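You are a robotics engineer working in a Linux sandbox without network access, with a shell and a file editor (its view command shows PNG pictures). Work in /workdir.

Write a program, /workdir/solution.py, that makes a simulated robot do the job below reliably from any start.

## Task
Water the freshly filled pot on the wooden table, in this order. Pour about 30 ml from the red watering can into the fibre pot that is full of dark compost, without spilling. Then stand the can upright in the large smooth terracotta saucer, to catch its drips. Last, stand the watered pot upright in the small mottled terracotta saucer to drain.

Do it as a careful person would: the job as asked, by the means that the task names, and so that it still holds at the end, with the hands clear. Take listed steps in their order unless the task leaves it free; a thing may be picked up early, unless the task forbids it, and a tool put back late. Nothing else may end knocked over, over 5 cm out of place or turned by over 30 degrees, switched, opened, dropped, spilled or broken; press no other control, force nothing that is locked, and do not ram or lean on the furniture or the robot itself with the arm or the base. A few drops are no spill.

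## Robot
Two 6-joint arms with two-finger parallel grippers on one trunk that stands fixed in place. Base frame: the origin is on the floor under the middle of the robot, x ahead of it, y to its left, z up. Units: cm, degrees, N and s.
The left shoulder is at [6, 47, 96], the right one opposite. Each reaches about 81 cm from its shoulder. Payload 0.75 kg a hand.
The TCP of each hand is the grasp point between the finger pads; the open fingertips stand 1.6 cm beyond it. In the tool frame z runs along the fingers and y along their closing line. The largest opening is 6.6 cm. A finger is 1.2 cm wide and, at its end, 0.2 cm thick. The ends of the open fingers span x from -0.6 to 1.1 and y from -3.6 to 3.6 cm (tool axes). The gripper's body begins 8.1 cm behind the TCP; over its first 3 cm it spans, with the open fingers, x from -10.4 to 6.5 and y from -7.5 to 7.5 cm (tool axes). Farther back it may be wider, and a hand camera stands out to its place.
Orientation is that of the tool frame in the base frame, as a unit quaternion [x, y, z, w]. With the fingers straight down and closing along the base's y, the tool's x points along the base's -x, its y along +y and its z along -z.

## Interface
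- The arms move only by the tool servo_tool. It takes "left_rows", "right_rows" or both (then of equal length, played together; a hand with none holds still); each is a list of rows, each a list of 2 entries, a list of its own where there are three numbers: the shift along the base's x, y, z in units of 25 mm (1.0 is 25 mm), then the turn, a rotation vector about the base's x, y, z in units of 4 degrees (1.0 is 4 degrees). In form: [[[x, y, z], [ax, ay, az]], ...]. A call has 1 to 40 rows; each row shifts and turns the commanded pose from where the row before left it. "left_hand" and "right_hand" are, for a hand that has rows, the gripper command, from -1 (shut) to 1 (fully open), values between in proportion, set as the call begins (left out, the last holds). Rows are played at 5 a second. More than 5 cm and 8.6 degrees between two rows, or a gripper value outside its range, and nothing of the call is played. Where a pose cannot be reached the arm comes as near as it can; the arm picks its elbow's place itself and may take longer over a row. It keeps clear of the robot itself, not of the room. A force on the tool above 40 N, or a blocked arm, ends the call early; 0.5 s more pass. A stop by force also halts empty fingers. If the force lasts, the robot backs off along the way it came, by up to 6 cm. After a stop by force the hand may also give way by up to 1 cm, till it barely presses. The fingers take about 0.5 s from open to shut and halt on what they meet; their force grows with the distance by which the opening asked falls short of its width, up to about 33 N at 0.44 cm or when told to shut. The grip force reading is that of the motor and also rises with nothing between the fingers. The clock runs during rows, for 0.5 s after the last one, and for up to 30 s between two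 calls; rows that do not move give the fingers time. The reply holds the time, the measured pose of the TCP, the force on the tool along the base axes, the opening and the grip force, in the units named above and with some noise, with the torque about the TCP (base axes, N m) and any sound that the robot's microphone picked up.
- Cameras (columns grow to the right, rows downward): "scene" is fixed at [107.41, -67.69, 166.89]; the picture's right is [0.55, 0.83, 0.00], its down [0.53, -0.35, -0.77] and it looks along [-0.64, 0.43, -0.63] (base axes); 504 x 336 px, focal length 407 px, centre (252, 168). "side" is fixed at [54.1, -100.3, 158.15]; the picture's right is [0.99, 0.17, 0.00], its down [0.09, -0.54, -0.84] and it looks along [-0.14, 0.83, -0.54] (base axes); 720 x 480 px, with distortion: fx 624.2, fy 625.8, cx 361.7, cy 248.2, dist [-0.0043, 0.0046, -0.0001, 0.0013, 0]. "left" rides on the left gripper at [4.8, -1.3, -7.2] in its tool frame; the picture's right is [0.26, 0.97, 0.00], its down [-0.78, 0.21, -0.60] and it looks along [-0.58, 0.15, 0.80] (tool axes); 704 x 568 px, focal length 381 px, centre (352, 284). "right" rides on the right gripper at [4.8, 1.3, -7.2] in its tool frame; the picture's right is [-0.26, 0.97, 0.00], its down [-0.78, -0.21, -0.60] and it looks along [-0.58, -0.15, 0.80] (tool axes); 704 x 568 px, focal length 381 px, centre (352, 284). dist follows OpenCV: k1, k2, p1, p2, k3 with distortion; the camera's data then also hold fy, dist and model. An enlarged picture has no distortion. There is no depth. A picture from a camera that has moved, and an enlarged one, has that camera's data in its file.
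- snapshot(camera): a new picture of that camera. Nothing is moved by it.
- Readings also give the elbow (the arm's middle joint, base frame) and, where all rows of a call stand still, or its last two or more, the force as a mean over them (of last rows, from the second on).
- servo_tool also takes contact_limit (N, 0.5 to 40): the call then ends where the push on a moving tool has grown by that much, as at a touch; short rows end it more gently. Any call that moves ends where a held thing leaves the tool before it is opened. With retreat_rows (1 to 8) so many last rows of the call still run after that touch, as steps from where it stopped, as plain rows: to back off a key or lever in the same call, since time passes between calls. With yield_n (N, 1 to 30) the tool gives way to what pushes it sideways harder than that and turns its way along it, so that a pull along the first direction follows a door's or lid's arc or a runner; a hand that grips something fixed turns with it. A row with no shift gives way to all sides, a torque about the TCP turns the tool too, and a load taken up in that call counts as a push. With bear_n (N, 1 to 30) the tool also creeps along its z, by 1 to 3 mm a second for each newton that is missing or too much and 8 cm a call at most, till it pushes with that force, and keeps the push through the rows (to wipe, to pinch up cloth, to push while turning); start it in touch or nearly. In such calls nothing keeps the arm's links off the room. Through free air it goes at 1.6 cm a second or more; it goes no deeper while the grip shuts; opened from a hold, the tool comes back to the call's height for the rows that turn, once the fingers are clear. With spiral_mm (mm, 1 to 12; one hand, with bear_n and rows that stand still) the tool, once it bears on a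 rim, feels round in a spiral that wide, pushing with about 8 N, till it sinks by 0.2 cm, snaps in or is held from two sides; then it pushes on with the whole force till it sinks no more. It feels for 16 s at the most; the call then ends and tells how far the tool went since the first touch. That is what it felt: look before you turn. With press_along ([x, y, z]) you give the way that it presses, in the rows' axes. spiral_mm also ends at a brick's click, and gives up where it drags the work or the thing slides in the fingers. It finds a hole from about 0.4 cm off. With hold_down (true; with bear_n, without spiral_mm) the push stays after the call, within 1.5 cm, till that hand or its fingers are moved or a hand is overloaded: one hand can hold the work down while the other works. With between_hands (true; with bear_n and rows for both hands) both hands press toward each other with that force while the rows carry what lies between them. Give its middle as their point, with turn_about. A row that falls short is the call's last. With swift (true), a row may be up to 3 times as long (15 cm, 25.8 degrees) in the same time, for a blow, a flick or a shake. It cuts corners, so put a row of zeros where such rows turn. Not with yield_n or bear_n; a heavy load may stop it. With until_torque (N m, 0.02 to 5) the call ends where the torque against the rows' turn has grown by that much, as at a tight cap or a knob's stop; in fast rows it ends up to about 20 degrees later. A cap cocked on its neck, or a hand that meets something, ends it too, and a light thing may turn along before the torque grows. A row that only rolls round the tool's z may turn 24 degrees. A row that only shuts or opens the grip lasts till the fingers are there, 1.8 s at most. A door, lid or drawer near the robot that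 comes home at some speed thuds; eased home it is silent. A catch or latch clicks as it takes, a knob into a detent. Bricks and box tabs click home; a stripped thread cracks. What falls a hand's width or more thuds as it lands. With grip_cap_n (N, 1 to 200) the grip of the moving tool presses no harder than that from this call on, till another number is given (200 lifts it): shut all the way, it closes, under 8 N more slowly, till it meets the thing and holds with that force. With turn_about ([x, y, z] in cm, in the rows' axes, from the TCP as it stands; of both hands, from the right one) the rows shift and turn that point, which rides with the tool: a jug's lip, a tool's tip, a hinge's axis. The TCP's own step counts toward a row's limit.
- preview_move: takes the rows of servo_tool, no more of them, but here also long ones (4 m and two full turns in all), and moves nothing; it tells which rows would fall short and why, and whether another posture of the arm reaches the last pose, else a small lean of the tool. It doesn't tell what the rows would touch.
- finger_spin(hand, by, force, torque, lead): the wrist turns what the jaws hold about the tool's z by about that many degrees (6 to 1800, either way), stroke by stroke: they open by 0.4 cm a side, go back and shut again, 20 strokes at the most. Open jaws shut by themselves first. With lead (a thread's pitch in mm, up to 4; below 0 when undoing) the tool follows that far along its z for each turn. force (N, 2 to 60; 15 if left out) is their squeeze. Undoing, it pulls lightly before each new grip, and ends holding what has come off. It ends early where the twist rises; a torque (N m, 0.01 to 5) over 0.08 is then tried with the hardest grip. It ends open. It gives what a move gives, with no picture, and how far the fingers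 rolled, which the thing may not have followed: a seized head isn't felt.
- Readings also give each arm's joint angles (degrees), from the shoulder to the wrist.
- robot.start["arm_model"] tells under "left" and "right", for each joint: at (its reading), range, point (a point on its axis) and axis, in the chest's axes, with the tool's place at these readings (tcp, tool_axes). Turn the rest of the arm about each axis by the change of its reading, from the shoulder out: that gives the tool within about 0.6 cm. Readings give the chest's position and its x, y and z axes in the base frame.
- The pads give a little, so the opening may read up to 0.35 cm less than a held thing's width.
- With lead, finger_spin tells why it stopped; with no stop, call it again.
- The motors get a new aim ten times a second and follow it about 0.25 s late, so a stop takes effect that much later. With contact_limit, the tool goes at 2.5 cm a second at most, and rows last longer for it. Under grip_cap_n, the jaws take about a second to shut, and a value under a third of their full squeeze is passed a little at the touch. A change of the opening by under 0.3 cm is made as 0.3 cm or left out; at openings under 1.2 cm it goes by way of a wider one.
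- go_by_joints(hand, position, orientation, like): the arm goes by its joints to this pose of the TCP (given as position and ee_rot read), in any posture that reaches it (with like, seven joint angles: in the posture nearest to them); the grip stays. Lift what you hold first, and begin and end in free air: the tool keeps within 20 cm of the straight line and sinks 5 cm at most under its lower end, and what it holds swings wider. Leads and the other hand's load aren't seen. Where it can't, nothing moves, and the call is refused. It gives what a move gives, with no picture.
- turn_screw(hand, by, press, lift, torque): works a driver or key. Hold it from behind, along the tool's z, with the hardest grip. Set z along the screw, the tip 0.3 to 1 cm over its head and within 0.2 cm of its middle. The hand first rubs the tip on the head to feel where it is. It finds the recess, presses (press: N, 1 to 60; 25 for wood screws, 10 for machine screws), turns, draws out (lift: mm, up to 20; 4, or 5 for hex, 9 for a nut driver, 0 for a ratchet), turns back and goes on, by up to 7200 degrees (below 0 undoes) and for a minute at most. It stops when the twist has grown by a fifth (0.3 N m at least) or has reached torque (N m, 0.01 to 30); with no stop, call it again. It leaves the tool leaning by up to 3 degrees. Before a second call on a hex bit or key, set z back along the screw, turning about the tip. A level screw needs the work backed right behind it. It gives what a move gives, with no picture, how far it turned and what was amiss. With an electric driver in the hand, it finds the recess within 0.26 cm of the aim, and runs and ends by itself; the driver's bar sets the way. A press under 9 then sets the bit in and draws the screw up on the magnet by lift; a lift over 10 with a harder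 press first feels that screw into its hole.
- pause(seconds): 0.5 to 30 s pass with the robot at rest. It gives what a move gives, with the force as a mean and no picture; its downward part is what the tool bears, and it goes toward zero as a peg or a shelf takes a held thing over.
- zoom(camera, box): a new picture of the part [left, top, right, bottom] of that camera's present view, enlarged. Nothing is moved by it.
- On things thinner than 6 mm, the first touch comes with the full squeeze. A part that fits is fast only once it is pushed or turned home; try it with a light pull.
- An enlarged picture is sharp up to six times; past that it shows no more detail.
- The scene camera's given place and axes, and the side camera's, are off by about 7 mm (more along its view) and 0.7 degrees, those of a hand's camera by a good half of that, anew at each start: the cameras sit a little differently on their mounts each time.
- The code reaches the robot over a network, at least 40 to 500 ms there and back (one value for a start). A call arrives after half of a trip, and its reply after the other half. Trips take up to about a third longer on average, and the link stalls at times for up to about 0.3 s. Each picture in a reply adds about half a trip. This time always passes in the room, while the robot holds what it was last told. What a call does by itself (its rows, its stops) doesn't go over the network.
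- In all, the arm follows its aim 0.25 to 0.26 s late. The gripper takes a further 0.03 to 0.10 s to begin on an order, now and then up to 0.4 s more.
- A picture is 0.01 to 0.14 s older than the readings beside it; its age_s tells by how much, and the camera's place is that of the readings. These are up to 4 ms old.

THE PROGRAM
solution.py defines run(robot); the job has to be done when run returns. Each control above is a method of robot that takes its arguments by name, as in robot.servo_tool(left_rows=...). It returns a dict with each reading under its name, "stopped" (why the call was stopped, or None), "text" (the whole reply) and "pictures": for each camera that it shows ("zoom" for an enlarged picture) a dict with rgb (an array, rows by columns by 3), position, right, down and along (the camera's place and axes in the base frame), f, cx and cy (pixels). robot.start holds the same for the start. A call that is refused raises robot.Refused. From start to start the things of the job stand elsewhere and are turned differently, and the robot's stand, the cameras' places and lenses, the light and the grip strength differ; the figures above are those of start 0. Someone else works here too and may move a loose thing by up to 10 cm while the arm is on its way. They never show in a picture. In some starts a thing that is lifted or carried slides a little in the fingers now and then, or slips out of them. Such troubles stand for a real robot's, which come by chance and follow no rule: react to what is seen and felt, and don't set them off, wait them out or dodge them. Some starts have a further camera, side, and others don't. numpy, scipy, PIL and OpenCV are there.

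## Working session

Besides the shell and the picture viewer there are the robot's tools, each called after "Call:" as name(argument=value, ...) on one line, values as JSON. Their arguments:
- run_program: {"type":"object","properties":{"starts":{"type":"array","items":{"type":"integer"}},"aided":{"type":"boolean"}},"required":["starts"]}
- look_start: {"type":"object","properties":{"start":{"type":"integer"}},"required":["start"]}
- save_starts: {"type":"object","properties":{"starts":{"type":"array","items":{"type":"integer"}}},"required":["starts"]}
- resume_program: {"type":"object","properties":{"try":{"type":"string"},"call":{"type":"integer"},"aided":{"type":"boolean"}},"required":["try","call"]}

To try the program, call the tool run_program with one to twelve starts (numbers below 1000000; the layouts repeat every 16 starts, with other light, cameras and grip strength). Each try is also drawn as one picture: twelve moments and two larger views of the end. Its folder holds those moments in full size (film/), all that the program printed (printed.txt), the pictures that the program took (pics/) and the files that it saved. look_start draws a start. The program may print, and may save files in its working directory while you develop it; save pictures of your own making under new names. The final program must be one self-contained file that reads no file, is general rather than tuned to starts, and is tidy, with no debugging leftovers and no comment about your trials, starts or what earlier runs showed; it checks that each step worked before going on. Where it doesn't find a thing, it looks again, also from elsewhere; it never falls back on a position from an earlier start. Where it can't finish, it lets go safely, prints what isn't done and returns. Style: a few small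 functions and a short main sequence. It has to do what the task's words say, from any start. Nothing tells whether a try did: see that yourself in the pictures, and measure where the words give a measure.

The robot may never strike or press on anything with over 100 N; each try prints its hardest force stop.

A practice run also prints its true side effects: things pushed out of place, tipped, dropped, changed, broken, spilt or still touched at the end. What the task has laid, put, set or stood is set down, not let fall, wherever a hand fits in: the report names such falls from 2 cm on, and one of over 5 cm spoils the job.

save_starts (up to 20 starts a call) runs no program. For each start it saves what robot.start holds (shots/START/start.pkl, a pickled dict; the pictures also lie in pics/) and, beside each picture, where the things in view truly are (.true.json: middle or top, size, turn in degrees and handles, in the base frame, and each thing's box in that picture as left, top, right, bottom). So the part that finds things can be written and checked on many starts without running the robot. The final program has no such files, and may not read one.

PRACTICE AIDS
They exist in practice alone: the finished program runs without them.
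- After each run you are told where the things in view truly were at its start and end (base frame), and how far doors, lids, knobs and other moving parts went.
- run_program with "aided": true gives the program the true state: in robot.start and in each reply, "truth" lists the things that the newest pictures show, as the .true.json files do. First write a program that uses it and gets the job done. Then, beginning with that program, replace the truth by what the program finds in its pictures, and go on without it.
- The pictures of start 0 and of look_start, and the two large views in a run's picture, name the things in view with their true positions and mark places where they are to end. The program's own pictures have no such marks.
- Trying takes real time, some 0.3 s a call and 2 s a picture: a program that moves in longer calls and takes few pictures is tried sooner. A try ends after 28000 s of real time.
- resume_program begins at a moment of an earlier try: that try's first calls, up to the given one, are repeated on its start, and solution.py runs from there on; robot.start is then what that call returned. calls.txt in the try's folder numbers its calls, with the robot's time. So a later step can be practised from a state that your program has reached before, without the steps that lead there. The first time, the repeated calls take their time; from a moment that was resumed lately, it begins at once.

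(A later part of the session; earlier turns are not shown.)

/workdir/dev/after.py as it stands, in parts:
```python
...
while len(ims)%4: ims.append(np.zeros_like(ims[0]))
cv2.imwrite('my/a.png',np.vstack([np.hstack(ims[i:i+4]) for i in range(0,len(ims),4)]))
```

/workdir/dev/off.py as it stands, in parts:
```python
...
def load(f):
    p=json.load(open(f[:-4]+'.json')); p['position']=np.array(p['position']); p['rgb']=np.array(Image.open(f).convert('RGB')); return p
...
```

Call:
run_program(starts=[2000,2001,2002,2003,2004,2005,2006,2007,2008,2009,2010,2011])

```text
start 2000: the program ran to its end; ended at 255 s after 162 calls; force stops 0; side effects: none; picture: runs/042_start2000/film.png
truly, at the start (base frame, cm): small watering can middle [66.8, -15.3, 93.3], turned -114.0 degrees; filled fibre pot middle [58.7, 10.4, 89.5], turned 136.0 degrees; plant saucer middle [46.1, -28.2, 86.4], turned -178.0 degrees; plant saucer middle [58.6, 27.7, 86.0], turned -180.0 degrees; plant mister trigger middle [47.3, -84.5, 103.0], turned to -0.0 degrees (shut 0.0, open 20.0); plant mister middle [50.0, -83.0, 96.2], turned 30.0 degrees; wooden plant label middle [47.9, 24.6, 85.7], turned 165.0 degrees; wooden plant label middle [48.0, 24.6, 85.5], turned 165.0 degrees; wooden plant label middle [47.9, 24.6, 85.3], turned 165.0 degrees; wooden plant label middle [47.9, 24.6, 85.1], turned 166.0 degrees; bamboo tray middle [61.6, 10.4, 86.1], turned 92.0 degrees; wooden pot tamper middle [47.0, 40.0, 88.3], turned 90.0 degrees
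truly, at the end (base frame, cm): small watering can middle [46.1, -24.0, 94.1], turned -84.0 degrees; filled fibre pot middle [58.7, 27.8, 88.5], turned 151.0 degrees; plant saucer middle [46.1, -28.2, 86.4], turned -178.0 degrees; plant saucer middle [58.6, 27.7, 86.0], turned -180.0 degrees; wooden pot tamper middle [47.0, 40.0, 88.3], turned 90.0 degrees; empty fibre pot middle [47.5, 50.0, 87.9], turned 150.0 degrees; wooden plant label middle [47.9, 24.6, 85.7], turned 165.0 degrees; wooden plant label middle [48.0, 24.6, 85.5], turned 165.0 degrees; wooden plant label middle [47.9, 24.6, 85.3], turned 165.0 degrees; wooden plant label middle [47.9, 24.6, 85.1], turned 166.0 degrees; kitchen roll middle [51.0, 66.0, 96.5], turned 90.0 degrees; lid middle [61.5, 57.5, 90.6], turned 90.0 degrees; steel seed scoop middle [65.5, 38.5, 85.4], turned -5.0 degrees
truly, parts that move: plant mister trigger turns from 0 (shut) to 20 (open) degrees: -0 at the start, -0 to -0 on the way, -0 at the end
Done: 29 ml poured, and the can and the pot stand in their saucers.

start 2001: the program ran to its end; ended at 248 s after 169 calls; force stops 0; side effects: none; picture: runs/042_start2001/film.png
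truly, at the start (base frame, cm): small watering can middle [56.5, -13.9, 93.3], turned 107.0 degrees; filled fibre pot middle [48.7, 10.4, 89.5], turned 136.0 degrees; plant saucer middle [38.4, -19.8, 86.4], turned 90.0 degrees; plant saucer middle [51.5, 29.1, 86.0], turned -3.0 degrees; plant mister trigger middle [37.3, -84.5, 103.0], turned to -0.0 degrees (shut 0.0, open 20.0); plant mister middle [40.0, -83.0, 96.2], turned 30.0 degrees; wooden plant label middle [37.9, 24.6, 85.7], turned 165.0 degrees; wooden plant label middle [38.0, 24.6, 85.5], turned 165.0 degrees; wooden plant label middle [37.9, 24.6, 85.3], turned 165.0 degrees; wooden plant label middle [37.9, 24.6, 85.1], turned 166.0 degrees; bamboo tray middle [51.6, 10.4, 86.1], turned 92.0 degrees; wooden pot tamper middle [37.0, 40.0, 88.3], turned 90.0 degrees; bowl of vermiculite middle [57.0, -80.0, 87.5], turned 90.0 degrees
truly, at the end (base frame, cm): small watering can middle [42.5, -20.5, 94.1], turned 171.0 degrees; filled fibre pot middle [51.1, 29.0, 88.5], turned 149.0 degrees; plant saucer middle [38.4, -19.8, 86.4], turned 90.0 degrees; plant saucer middle [51.5, 29.1, 86.0], turned -3.0 degrees; wooden pot tamper middle [37.0, 40.0, 88.3], turned 90.0 degrees; empty fibre pot middle [37.5, 50.0, 87.9], turned 150.0 degrees; wooden plant label middle [37.9, 24.6, 85.7], turned 165.0 degrees; wooden plant label middle [38.0, 24.6, 85.5], turned 165.0 degrees; wooden plant label middle [37.9, 24.6, 85.3], turned 165.0 degrees; wooden plant label middle [37.9, 24.6, 85.1], turned 166.0 degrees; kitchen roll middle [41.0, 66.0, 96.5], turned 90.0 degrees; lid middle [51.5, 57.5, 90.6], turned 90.0 degrees; steel seed scoop middle [55.5, 38.5, 85.4], turned -5.0 degrees; empty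 fibre pot middle [61.5, -35.0, 87.9], turned 130.0 degrees; jar of coriander seed middle [51.5, 57.5, 87.9], turned 90.0 degrees; plant label marked coriander middle [61.0, 50.0, 85.1], turned 102.0 degrees
truly, parts that move: plant mister trigger turns from 0 (shut) to 20 (open) degrees: -0 at the start, -0 to -0 on the way, -0 at the end
Done: 29 ml poured, and the can and the pot stand in their saucers.

start 2002: the program ran to its end; ended at 232 s after 171 calls; force stops 0; side effects: none; picture: runs/042_start2002/film.png
truly, at the start (base frame, cm): small watering can middle [66.9, -24.9, 93.3], turned -85.0 degrees; filled fibre pot middle [53.7, 0.4, 89.5], turned 136.0 degrees; plant saucer middle [42.4, -20.1, 86.4], turned 164.0 degrees; plant saucer middle [57.3, 19.3, 86.0], turned -164.0 degrees; wooden plant label middle [42.9, 14.6, 85.7], turned 165.0 degrees; wooden plant label middle [43.0, 14.6, 85.5], turned 165.0 degrees; wooden plant label middle [42.9, 14.6, 85.3], turned 165.0 degrees; wooden plant label middle [42.9, 14.6, 85.1], turned 166.0 degrees; plant mister trigger middle [42.3, -94.5, 103.0], turned to -0.0 degrees (shut 0.0, open 20.0); wooden pot tamper middle [42.0, 30.0, 88.3], turned 90.0 degrees; plant mister middle [45.0, -93.0, 96.2], turned 30.0 degrees; bamboo tray middle [56.6, 0.4, 86.1], turned 92.0 degrees; empty fibre pot middle [42.5, 40.0, 87.9], turned 150.0 degrees
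truly, at the end (base frame, cm): small watering can middle [38.3, -19.1, 94.1], turned -16.0 degrees; filled fibre pot middle [57.8, 19.5, 88.5], turned 152.0 degrees; plant saucer middle [42.4, -20.1, 86.4], turned 164.0 degrees; plant saucer middle [57.3, 19.3, 86.0], turned -164.0 degrees; kitchen roll middle [46.0, 56.0, 96.5], turned 90.0 degrees; empty fibre pot middle [42.5, 40.0, 87.9], turned 150.0 degrees; wooden pot tamper middle [42.0, 30.0, 88.3], turned 90.0 degrees; wooden plant label middle [42.9, 14.6, 85.7], turned 165.0 degrees; wooden plant label middle [43.0, 14.6, 85.5], turned 165.0 degrees; wooden plant label middle [42.9, 14.6, 85.3], turned 165.0 degrees; wooden plant label middle [42.9, 14.6, 85.1], turned 166.0 degrees; steel seed scoop middle [60.5, 28.5, 85.4], turned -5.0 degrees
truly, parts that move: plant mister trigger turns from 0 (shut) to 20 (open) degrees: -0 at the start, -0 to -0 on the way, -0 at the end
Done: 31 ml poured, and the can and the pot stand in their saucers.

start 2003: the program ran to its end; ended at 262 s after 161 calls; force stops 0; side effects: none; picture: runs/042_start2003/film.png
truly, at the start (base frame, cm): small watering can middle [62.0, -25.3, 93.3], turned 90.0 degrees; filled fibre pot middle [58.7, 5.4, 89.5], turned 136.0 degrees; plant saucer middle [46.9, -25.2, 86.4], turned 77.0 degrees; plant saucer middle [61.5, 24.6, 86.0], turned 8.0 degrees; wooden plant label middle [47.9, 19.6, 85.7], turned 165.0 degrees; wooden plant label middle [48.0, 19.6, 85.5], turned 165.0 degrees; wooden plant label middle [47.9, 19.6, 85.3], turned 165.0 degrees; wooden plant label middle [47.9, 19.6, 85.1], turned 166.0 degrees; plant mister middle [50.0, -88.0, 96.2], turned 30.0 degrees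; wooden pot tamper middle [47.0, 35.0, 88.3], turned 90.0 degrees
truly, at the end (base frame, cm): small watering can middle [51.2, -26.0, 94.1], turned 167.0 degrees; filled fibre pot middle [61.2, 24.8, 88.5], turned 155.0 degrees; plant saucer middle [46.9, -25.2, 86.4], turned 77.0 degrees; plant saucer middle [61.5, 24.6, 86.0], turned 8.0 degrees; wooden pot tamper middle [47.0, 35.0, 88.3], turned 90.0 degrees; empty fibre pot middle [47.5, 45.0, 87.9], turned 150.0 degrees; kitchen roll middle [51.0, 61.0, 96.5], turned 90.0 degrees; wooden plant label middle [47.9, 19.6, 85.7], turned 165.0 degrees; lid middle [61.5, 52.5, 90.6], turned 90.0 degrees; jar of coriander seed middle [61.5, 52.5, 87.9], turned 90.0 degrees; steel seed scoop middle [65.5, 33.5, 85.4], turned -5.0 degrees
Done: 28 ml poured, and the can and the pot stand in their saucers.

start 2004: the program ran to its end; ended at 221 s after 160 calls; force stops 0; side effects: none; picture: runs/042_start2004/film.png
truly, at the start (base frame, cm): small watering can middle [57.0, -25.3, 93.3], turned 90.0 degrees; filled fibre pot middle [53.7, 5.4, 89.5], turned 136.0 degrees; plant saucer middle [42.4, -19.8, 86.4], turned 99.0 degrees; plant saucer middle [60.2, 25.3, 86.0], turned 92.0 degrees; wooden plant label middle [42.9, 19.6, 85.7], turned 165.0 degrees; plant mister middle [45.0, -88.0, 96.2], turned 30.0 degrees; wooden plant label middle [43.0, 19.6, 85.5], turned 165.0 degrees; wooden plant label middle [42.9, 19.6, 85.3], turned 165.0 degrees; wooden plant label middle [42.9, 19.6, 85.1], turned 166.0 degrees; wooden pot tamper middle [42.0, 35.0, 88.3], turned 90.0 degrees; bamboo tray middle [56.6, 5.4, 86.1], turned 92.0 degrees
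truly, at the end (base frame, cm): small watering can middle [46.8, -20.9, 94.1], turned 167.0 degrees; filled fibre pot middle [60.4, 25.5, 88.5], turned 151.0 degrees; plant saucer middle [42.4, -19.8, 86.4], turned 99.0 degrees; plant saucer middle [60.2, 25.3, 86.0], turned 92.0 degrees; wooden pot tamper middle [42.0, 35.0, 88.3], turned 90.0 degrees; empty fibre pot middle [42.5, 45.0, 87.9], turned 150.0 degrees; kitchen roll middle [46.0, 61.0, 96.5], turned 90.0 degrees; wooden plant label middle [42.9, 19.6, 85.7], turned 165.0 degrees; lid middle [56.5, 52.5, 90.6], turned 90.0 degrees; jar of coriander seed middle [56.5, 52.5, 87.9], turned 90.0 degrees; steel seed scoop middle [60.5, 33.5, 85.4], turned -5.0 degrees; empty fibre pot middle [66.5, -40.0, 87.9], turned 130.0 degrees
Done: 28 ml poured, and the can and the pot stand in their saucers.

start 2005: the program ran to its end; ended at 263 s after 165 calls; force stops 0; side effects: none; picture: runs/042_start2005/film.png
truly, at the start (base frame, cm): small watering can middle [60.1, -20.5, 93.3], turned 103.0 degrees; filled fibre pot middle [53.7, 5.4, 89.5], turned 136.0 degrees; plant saucer middle [42.6, -13.9, 86.4], turned 175.0 degrees; plant saucer middle [55.0, 23.0, 86.0], turned 90.0 degrees; wooden plant label middle [42.9, 19.6, 85.7], turned 165.0 degrees; wooden plant label middle [43.0, 19.6, 85.5], turned 165.0 degrees; wooden plant label middle [42.9, 19.6, 85.3], turned 165.0 degrees; wooden plant label middle [42.9, 19.6, 85.1], turned 166.0 degrees; plant mister middle [45.0, -88.0, 96.2], turned 30.0 degrees; wooden pot tamper middle [42.0, 35.0, 88.3], turned 90.0 degrees; bamboo tray middle [56.6, 5.4, 86.1], turned 92.0 degrees
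truly, at the end (base frame, cm): small watering can middle [46.6, -15.0, 94.1], turned 172.0 degrees; filled fibre pot middle [54.9, 23.5, 88.5], turned 136.0 degrees; plant saucer middle [42.6, -13.9, 86.4], turned 176.0 degrees; plant saucer middle [55.0, 23.0, 86.0], turned 90.0 degrees; wooden pot tamper middle [42.0, 35.0, 88.3], turned 90.0 degrees; empty fibre pot middle [42.5, 45.0, 87.9], turned 150.0 degrees; kitchen roll middle [46.0, 61.0, 96.5], turned 90.0 degrees; wooden plant label middle [42.9, 19.6, 85.7], turned 165.0 degrees; wooden plant label middle [43.0, 19.6, 85.5], turned 165.0 degrees; wooden plant label middle [42.9, 19.6, 85.3], turned 165.0 degrees; wooden plant label middle [42.9, 19.6, 85.1], turned 166.0 degrees; lid middle [56.5, 52.5, 90.6], turned 90.0 degrees; jar of coriander seed middle [56.5, 52.5, 87.9], turned 90.0 degrees; steel seed scoop middle [60.5, 33.5, 85.4], turned -5.0 degrees; empty fibre pot middle [66.5, -40.0, 87.9], turned 130.0 degrees
Done: 29 ml poured, and the can and the pot stand in their saucers.

start 2006: the program ran to its end; ended at 254 s after 176 calls; force stops 0; side effects: none; picture: runs/042_start2006/film.png
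truly, at the start (base frame, cm): small watering can middle [62.0, -30.3, 93.3], turned 90.0 degrees; filled fibre pot middle [58.7, 0.4, 89.5], turned 136.0 degrees; plant saucer middle [46.5, -32.6, 86.4], turned 176.0 degrees; plant saucer middle [64.1, 18.8, 86.0], turned -156.0 degrees; wooden plant label middle [47.9, 14.6, 85.7], turned 165.0 degrees; wooden plant label middle [48.0, 14.6, 85.5], turned 165.0 degrees; wooden plant label middle [47.9, 14.6, 85.3], turned 165.0 degrees; wooden plant label middle [47.9, 14.6, 85.1], turned 166.0 degrees; wooden pot tamper middle [47.0, 30.0, 88.3], turned 90.0 degrees; plant mister middle [50.0, -93.0, 96.2], turned 30.0 degrees; bamboo tray middle [61.6, 0.4, 86.1], turned 92.0 degrees
truly, at the end (base frame, cm): small watering can middle [49.7, -35.8, 94.1], turned 138.0 degrees; filled fibre pot middle [63.7, 18.6, 88.5], turned 137.0 degrees; plant saucer middle [46.5, -32.6, 86.4], turned 176.0 degrees; plant saucer middle [64.1, 18.8, 86.0], turned -156.0 degrees; kitchen roll middle [51.0, 56.0, 96.5], turned 90.0 degrees; empty fibre pot middle [47.5, 40.0, 87.9], turned 150.0 degrees; wooden pot tamper middle [47.0, 30.0, 88.3], turned 90.0 degrees; lid middle [61.5, 47.5, 90.6], turned 90.0 degrees; wooden plant label middle [47.9, 14.6, 85.7], turned 165.0 degrees; jar of coriander seed middle [61.5, 47.5, 87.9], turned 90.0 degrees
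Done: 30 ml poured, and the can and the pot stand in their saucers.

start 2007: the program ran to its end; ended at 250 s after 162 calls; force stops 0; side effects: none; picture: runs/042_start2007/film.png
truly, at the start (base frame, cm): small watering can middle [57.0, -20.3, 93.3], turned 90.0 degrees; filled fibre pot middle [53.7, 10.4, 89.5], turned 136.0 degrees; plant saucer middle [41.8, -17.6, 86.4], turned -83.0 degrees; plant saucer middle [61.6, 30.6, 86.0], turned -95.0 degrees; plant mister trigger middle [42.3, -84.5, 103.0], turned to -0.0 degrees (shut 0.0, open 20.0); plant mister middle [45.0, -83.0, 96.2], turned 30.0 degrees; wooden plant label middle [42.9, 24.6, 85.7], turned 165.0 degrees; wooden plant label middle [43.0, 24.6, 85.5], turned 165.0 degrees; wooden plant label middle [42.9, 24.6, 85.3], turned 165.0 degrees; wooden plant label middle [42.9, 24.6, 85.1], turned 166.0 degrees; bamboo tray middle [56.6, 10.4, 86.1], turned 92.0 degrees; wooden pot tamper middle [42.0, 40.0, 88.3], turned 90.0 degrees
truly, at the end (base frame, cm): small watering can middle [45.8, -19.4, 94.1], turned 156.0 degrees; filled fibre pot middle [61.2, 30.4, 88.5], turned 149.0 degrees; plant saucer middle [41.8, -17.6, 86.4], turned -83.0 degrees; plant saucer middle [61.6, 30.6, 86.0], turned -95.0 degrees; wooden pot tamper middle [42.0, 40.0, 88.3], turned 90.0 degrees; empty fibre pot middle [42.5, 50.0, 87.9], turned 150.0 degrees; wooden plant label middle [42.9, 24.6, 85.7], turned 165.0 degrees; wooden plant label middle [43.0, 24.6, 85.5], turned 165.0 degrees; wooden plant label middle [42.9, 24.6, 85.1], turned 166.0 degrees; kitchen roll middle [46.0, 66.0, 96.5], turned 90.0 degrees; lid middle [56.5, 57.5, 90.6], turned 90.0 degrees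; steel seed scoop middle [60.5, 38.5, 85.4], turned -5.0 degrees; jar of coriander seed middle [56.5, 57.5, 87.9], turned 90.0 degrees; empty fibre pot middle [66.5, -35.0, 87.9], turned 130.0 degrees
truly, parts that move: plant mister trigger turns from 0 (shut) to 20 (open) degrees: -0 at the start, -0 to -0 on the way, -0 at the end
Done: 29 ml poured, and the can and the pot stand in their saucers.

start 2008: the program ran to its end; ended at 206 s after 156 calls; force stops 0; side effects: none; picture: runs/042_start2008/film.png
truly, at the start (base frame, cm): small watering can middle [52.0, -20.3, 93.3], turned 90.0 degrees; filled fibre pot middle [48.7, 10.4, 89.5], turned 136.0 degrees; plant saucer middle [38.8, -8.9, 86.4], turned 0.0 degrees; plant saucer middle [53.7, 28.2, 86.0], turned -6.0 degrees; wooden plant label middle [37.9, 24.6, 85.7], turned 165.0 degrees; wooden plant label middle [38.0, 24.6, 85.5], turned 165.0 degrees; wooden plant label middle [37.9, 24.6, 85.3], turned 165.0 degrees; wooden plant label middle [37.9, 24.6, 85.1], turned 166.0 degrees; plant mister middle [40.0, -83.0, 96.2], turned 30.0 degrees; wooden pot tamper middle [37.0, 40.0, 88.3], turned 90.0 degrees; bamboo tray middle [51.6, 10.4, 86.1], turned 92.0 degrees; empty fibre pot middle [37.5, 50.0, 87.9], turned 150.0 degrees; bowl of vermiculite middle [57.0, -80.0, 87.5], turned 90.0 degrees; steel seed scoop middle [55.5, 38.5, 85.4], turned -5.0 degrees
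truly, at the end (base frame, cm): small watering can middle [43.3, -8.1, 94.1], turned -167.0 degrees; filled fibre pot middle [53.7, 27.9, 88.5], turned 151.0 degrees; plant saucer middle [38.8, -8.9, 86.4], turned 0.0 degrees; plant saucer middle [53.7, 28.2, 86.0], turned -6.0 degrees; wooden pot tamper middle [37.0, 40.0, 88.3], turned 90.0 degrees; empty fibre pot middle [37.5, 50.0, 87.9], turned 150.0 degrees; wooden plant label middle [37.9, 24.6, 85.7], turned 165.0 degrees; wooden plant label middle [38.0, 24.6, 85.5], turned 165.0 degrees; wooden plant label middle [37.9, 24.6, 85.3], turned 165.0 degrees; wooden plant label middle [37.9, 24.6, 85.1], turned 166.0 degrees; kitchen roll middle [41.0, 66.0, 96.5], turned 90.0 degrees; lid middle [51.5, 57.5, 90.6], turned 90.0 degrees; steel seed scoop middle [55.5, 38.5, 85.4], turned -5.0 degrees; empty fibre pot middle [61.5, -35.0, 87.9], turned 130.0 degrees; jar of coriander seed middle [51.5, 57.5, 87.9], turned 90.0 degrees; bamboo tray middle [51.6, 10.4, 86.1], turned 92.0 degrees
Done: 29 ml poured, and the can and the pot stand in their saucers.

start 2009: the program ran to its end; ended at 236 s after 173 calls; force stops 0; side effects: none; picture: runs/042_start2009/film.png
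truly, at the start (base frame, cm): small watering can middle [55.8, -18.8, 93.3], turned -13.0 degrees; filled fibre pot middle [53.7, 0.5, 89.5], turned 136.0 degrees; plant saucer middle [42.4, -35.7, 86.4], turned -100.0 degrees; plant saucer middle [55.0, 18.0, 86.0], turned 90.0 degrees; wooden plant label middle [42.9, 14.6, 85.7], turned 165.0 degrees; wooden plant label middle [43.0, 14.6, 85.5], turned 165.0 degrees; wooden plant label middle [42.9, 14.6, 85.3], turned 165.0 degrees; wooden plant label middle [42.9, 14.6, 85.1], turned 166.0 degrees; plant mister trigger middle [42.4, -94.5, 103.0], turned to -0.0 degrees (shut 0.0, open 20.0); wooden pot tamper middle [42.0, 30.0, 88.3], turned 90.0 degrees; plant mister middle [45.0, -93.0, 96.2], turned 30.0 degrees; bamboo tray middle [56.6, 0.5, 86.1], turned 92.0 degrees; empty fibre pot middle [42.5, 40.0, 87.9], turned 150.0 degrees
truly, at the end (base frame, cm): small watering can middle [39.3, -32.4, 94.1], turned -48.0 degrees; filled fibre pot middle [55.1, 17.5, 88.5], turned 151.0 degrees; plant saucer middle [42.4, -35.7, 86.4], turned -100.0 degrees; plant saucer middle [55.0, 18.0, 86.0], turned 90.0 degrees; kitchen roll middle [46.0, 56.0, 96.5], turned 90.0 degrees; empty fibre pot middle [42.5, 40.0, 87.9], turned 150.0 degrees; wooden pot tamper middle [42.0, 30.0, 88.3], turned 90.0 degrees; lid middle [56.5, 47.5, 90.6], turned 90.0 degrees; jar of coriander seed middle [56.5, 47.5, 87.9], turned 90.0 degrees; wooden plant label middle [42.9, 14.6, 85.7], turned 165.0 degrees; steel seed scoop middle [60.5, 28.5, 85.4], turned -5.0 degrees
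truly, parts that move: plant mister trigger turns from 0 (shut) to 20 (open) degrees: -0 at the start, -0 to -0 on the way, -0 at the end
Done: 32 ml poured, and the can and the pot stand in their saucers.

start 2010: the program ran to its end; ended at 284 s after 169 calls; force stops 0; side effects: none; picture: runs/042_start2010/film.png
truly, at the start (base frame, cm): small watering can middle [62.0, -25.3, 93.3], turned 90.0 degrees; filled fibre pot middle [58.7, 5.4, 89.5], turned 136.0 degrees; plant saucer middle [46.8, -20.6, 86.4], turned 161.0 degrees; plant saucer middle [59.7, 24.0, 86.0], turned -83.0 degrees; wooden plant label middle [47.9, 19.6, 85.7], turned 165.0 degrees; wooden plant label middle [48.0, 19.6, 85.5], turned 165.0 degrees; wooden plant label middle [47.9, 19.6, 85.3], turned 165.0 degrees; wooden plant label middle [47.9, 19.6, 85.1], turned 166.0 degrees; plant mister middle [50.0, -88.0, 96.2], turned 30.0 degrees; wooden pot tamper middle [47.0, 35.0, 88.3], turned 90.0 degrees
truly, at the end (base frame, cm): small watering can middle [50.9, -22.1, 94.1], turned 162.0 degrees; filled fibre pot middle [59.6, 24.3, 88.5], turned 165.0 degrees; plant saucer middle [46.8, -20.6, 86.4], turned 161.0 degrees; plant saucer middle [59.7, 24.0, 86.0], turned -84.0 degrees; wooden pot tamper middle [47.0, 35.0, 88.3], turned 90.0 degrees; empty fibre pot middle [47.5, 45.0, 87.9], turned 150.0 degrees; kitchen roll middle [51.0, 61.0, 96.5], turned 90.0 degrees; wooden plant label middle [47.9, 19.6, 85.7], turned 165.0 degrees; wooden plant label middle [48.0, 19.6, 85.5], turned 165.0 degrees; wooden plant label middle [47.9, 19.6, 85.3], turned 165.0 degrees; wooden plant label middle [47.9, 19.6, 85.1], turned 166.0 degrees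; lid middle [61.5, 52.5, 90.6], turned 90.0 degrees; jar of coriander seed middle [61.5, 52.5, 87.9], turned 90.0 degrees
Done: 29 ml poured, and the can and the pot stand in their saucers.

start 2011: the program ran to its end; ended at 250 s after 171 calls; force stops 0; side effects: none; picture: runs/042_start2011/film.png
truly, at the start (base frame, cm): small watering can middle [54.3, -14.9, 93.3], turned -103.0 degrees; filled fibre pot middle [48.7, 10.4, 89.5], turned 136.0 degrees; plant saucer middle [37.2, -19.2, 86.4], turned -85.0 degrees; plant saucer middle [52.5, 28.2, 86.0], turned -101.0 degrees; plant mister middle [40.0, -83.0, 96.2], turned 30.0 degrees; wooden plant label middle [37.9, 24.6, 85.7], turned 165.0 degrees; wooden plant label middle [38.0, 24.6, 85.5], turned 165.0 degrees; wooden plant label middle [37.9, 24.6, 85.3], turned 165.0 degrees; wooden plant label middle [37.9, 24.6, 85.1], turned 166.0 degrees; bamboo tray middle [51.6, 10.4, 86.1], turned 92.0 degrees; wooden pot tamper middle [37.0, 40.0, 88.3], turned 90.0 degrees; bowl of vermiculite middle [57.0, -80.0, 87.5], turned 90.0 degrees
truly, at the end (base frame, cm): small watering can middle [34.6, -15.5, 94.1], turned -59.0 degrees; filled fibre pot middle [51.7, 28.3, 88.5], turned 156.0 degrees; plant saucer middle [37.2, -19.2, 86.4], turned -85.0 degrees; plant saucer middle [52.5, 28.2, 86.0], turned -101.0 degrees; wooden pot tamper middle [37.0, 40.0, 88.3], turned 90.0 degrees; empty fibre pot middle [37.5, 50.0, 87.9], turned 150.0 degrees; wooden plant label middle [37.9, 24.6, 85.7], turned 165.0 degrees; kitchen roll middle [41.0, 66.0, 96.5], turned 90.0 degrees; lid middle [51.5, 57.5, 90.6], turned 90.0 degrees; steel seed scoop middle [55.5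, 38.5, 85.4], turned -5.0 degrees; empty fibre pot middle [61.5, -35.0, 87.9], turned 130.0 degrees; jar of coriander seed middle [51.5, 57.5, 87.9], turned 90.0 degrees; plant label marked coriander middle [61.0, 50.0, 85.1], turned 102.0 degrees; bamboo tray middle [51.6, 10.4, 86.1], turned 92.0 degrees
Done: 30 ml poured, and the can and the pot stand in their saucers.
```

```bash
cd /workdir && ls runs/042_start2000/pics | grep png | tr '\n' ' '; echo; ls runs/042_start2000/film; cat runs/042_start2000/pics/$(ls runs/042_start2000/pics | grep 'left.json' | tail -1)
```

```text
000_left.png 000_right.png 000_scene.png 000_side.png 001_scene.png 002_side.png 003_zoom.png 004_zoom.png 005_scene.png 006_side.png 007_zoom.png 008_zoom.png 009_scene.png 010_side.png 011_zoom.png 012_zoom.png 013_scene.png 014_side.png 015_zoom.png 016_zoom.png 023_scene.png 024_side.png 025_zoom.png 026_zoom.png 031_right.png 033_right.png 036_right.png 040_right.png 049_scene.png 050_side.png 051_zoom.png 052_zoom.png 061_zoom.png 062_zoom.png 063_left.png 066_left.png 068_left.png 071_left.png 073_left.png 074_left.png 075_left.png 077_left.png 080_left.png 081_left.png 082_left.png 083_left.png 086_left.png 087_left.png 088_left.png 091_left.png 092_left.png 095_left.png 096_left.png 099_left.png 100_left.png 103_left.png 104_left.png 105_left.png 116_scene.png 117_side.png 118_zoom.png 119_zoom.png 124_zoom.png 125_zoom.png 126_left.png 128_left.png 134_left.png 141_left.png 150_scene.png 151_side.png 152_zoom.png 153_zoom.png 156_left.png 158_left.png 161_left.png 164_left.png 169_scene.png 170_side.png 171_zoom.png 172_zoom.png 174_left.png 176_left.png 184_left.png 
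00_0s.png
01_4s.png
02_21s.png
03_39s.png
04_51s.png
05_76s.png
06_106s.png
07_143s.png
08_159s.png
09_189s.png
10_224s.png
11_255s.png
{"position": [41.29, 20.21, 98.48], "right": [-0.383, 0.9073, -0.1734], "down": [-0.0902, 0.1501, 0.9846], "along": [0.9193, 0.3927, 0.0243], "f": 381.3, "cx": 352.0, "cy": 284.0, "age_s": 0.038}
```

View /workdir/runs/042_start2011/film.png

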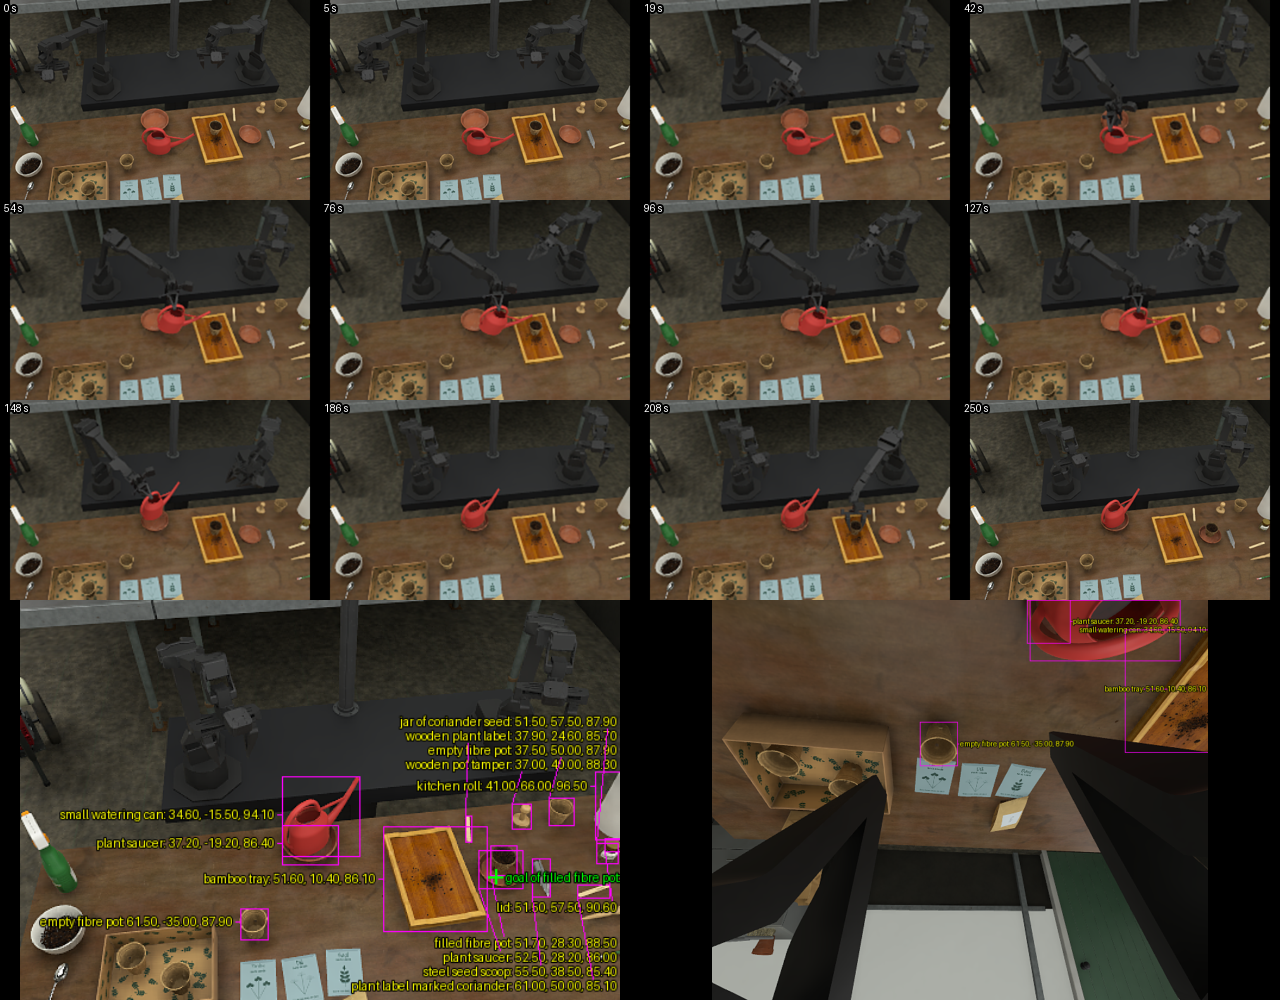

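```bash
cd /workdir && cat > dev/final_check.py <<'E'
"""Post-pour close-ups and end views of runs that have no log."""
import sys, glob, json, os, cv2, numpy as np
POT={0:(58.7,10.4),1:(48.7,10.4),2:(53.7,.4),3:(58.7,5.4),4:(53.7,5.4),5:(53.7,5.4),6:(58.7,.4),7:(53.7,10.4),8:(48.7,10.4),9:(53.7,.5),10:(58.7,5.4),11:(48.7,10.4),12:(53.7,5.4),13:(58.7,5.4),14:(58.7,.4),15:(53.7,5.4)}
A,B=[],[]
for d in sorted(glob.glob('runs/'+sys.argv[1])):
    names=sorted(n for n in os.listdir(d+'/pics') if n.endswith('.png') and not n.startswith('000'))
    i=next(k for k,n in enumerate(names) if 'left' in n)
    while 'left' in names[i+1]: i+=1
    im=cv2.imread(f'{d}/pics/{names[i]}'); c=json.load(open(f'{d}/pics/{names[i][:-3]}json'))
    p=np.array([*POT[int(d.split('start')[1])%16],90])
    q=np.array([c['right'],c['down'],c['along']])@(p-c['position']); u=q[:2]/q[2]*c['f']+[c['cx'],c['cy']]
    r=int(c['f']*12/q[2]); cr=cv2.resize(cv2.getRectSubPix(im,(2*r,2*r),tuple(map(float,u))),(380,380),interpolation=cv2.INTER_CUBIC)
    cv2.putText(cr,d[5:],(3,14),0,.5,(0,255,255)); A.append(cr)
    e=cv2.imread(sorted(glob.glob(d+'/film/*'))[-1]); h,w=e.shape[:2]
    e=cv2.resize(e[int(.35*h):int(.92*h),int(.33*w):int(.97*w)],(510,304),interpolation=cv2.INTER_CUBIC); cv2.putText(e,d[5:],(3,14),0,.5,(0,255,255)); B.append(e)
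for ims,n,f in ((A,4,'my/a.png'),(B,3,'my/b.png')):
    while len(ims)%n: ims.append(np.zeros_like(ims[0]))
    cv2.imwrite(f,np.vstack([np.hstack(ims[i:i+n]) for i in range(0,len(ims),n)]))
E
python3 dev/final_check.py '042*'
```

```text
(no output)
```

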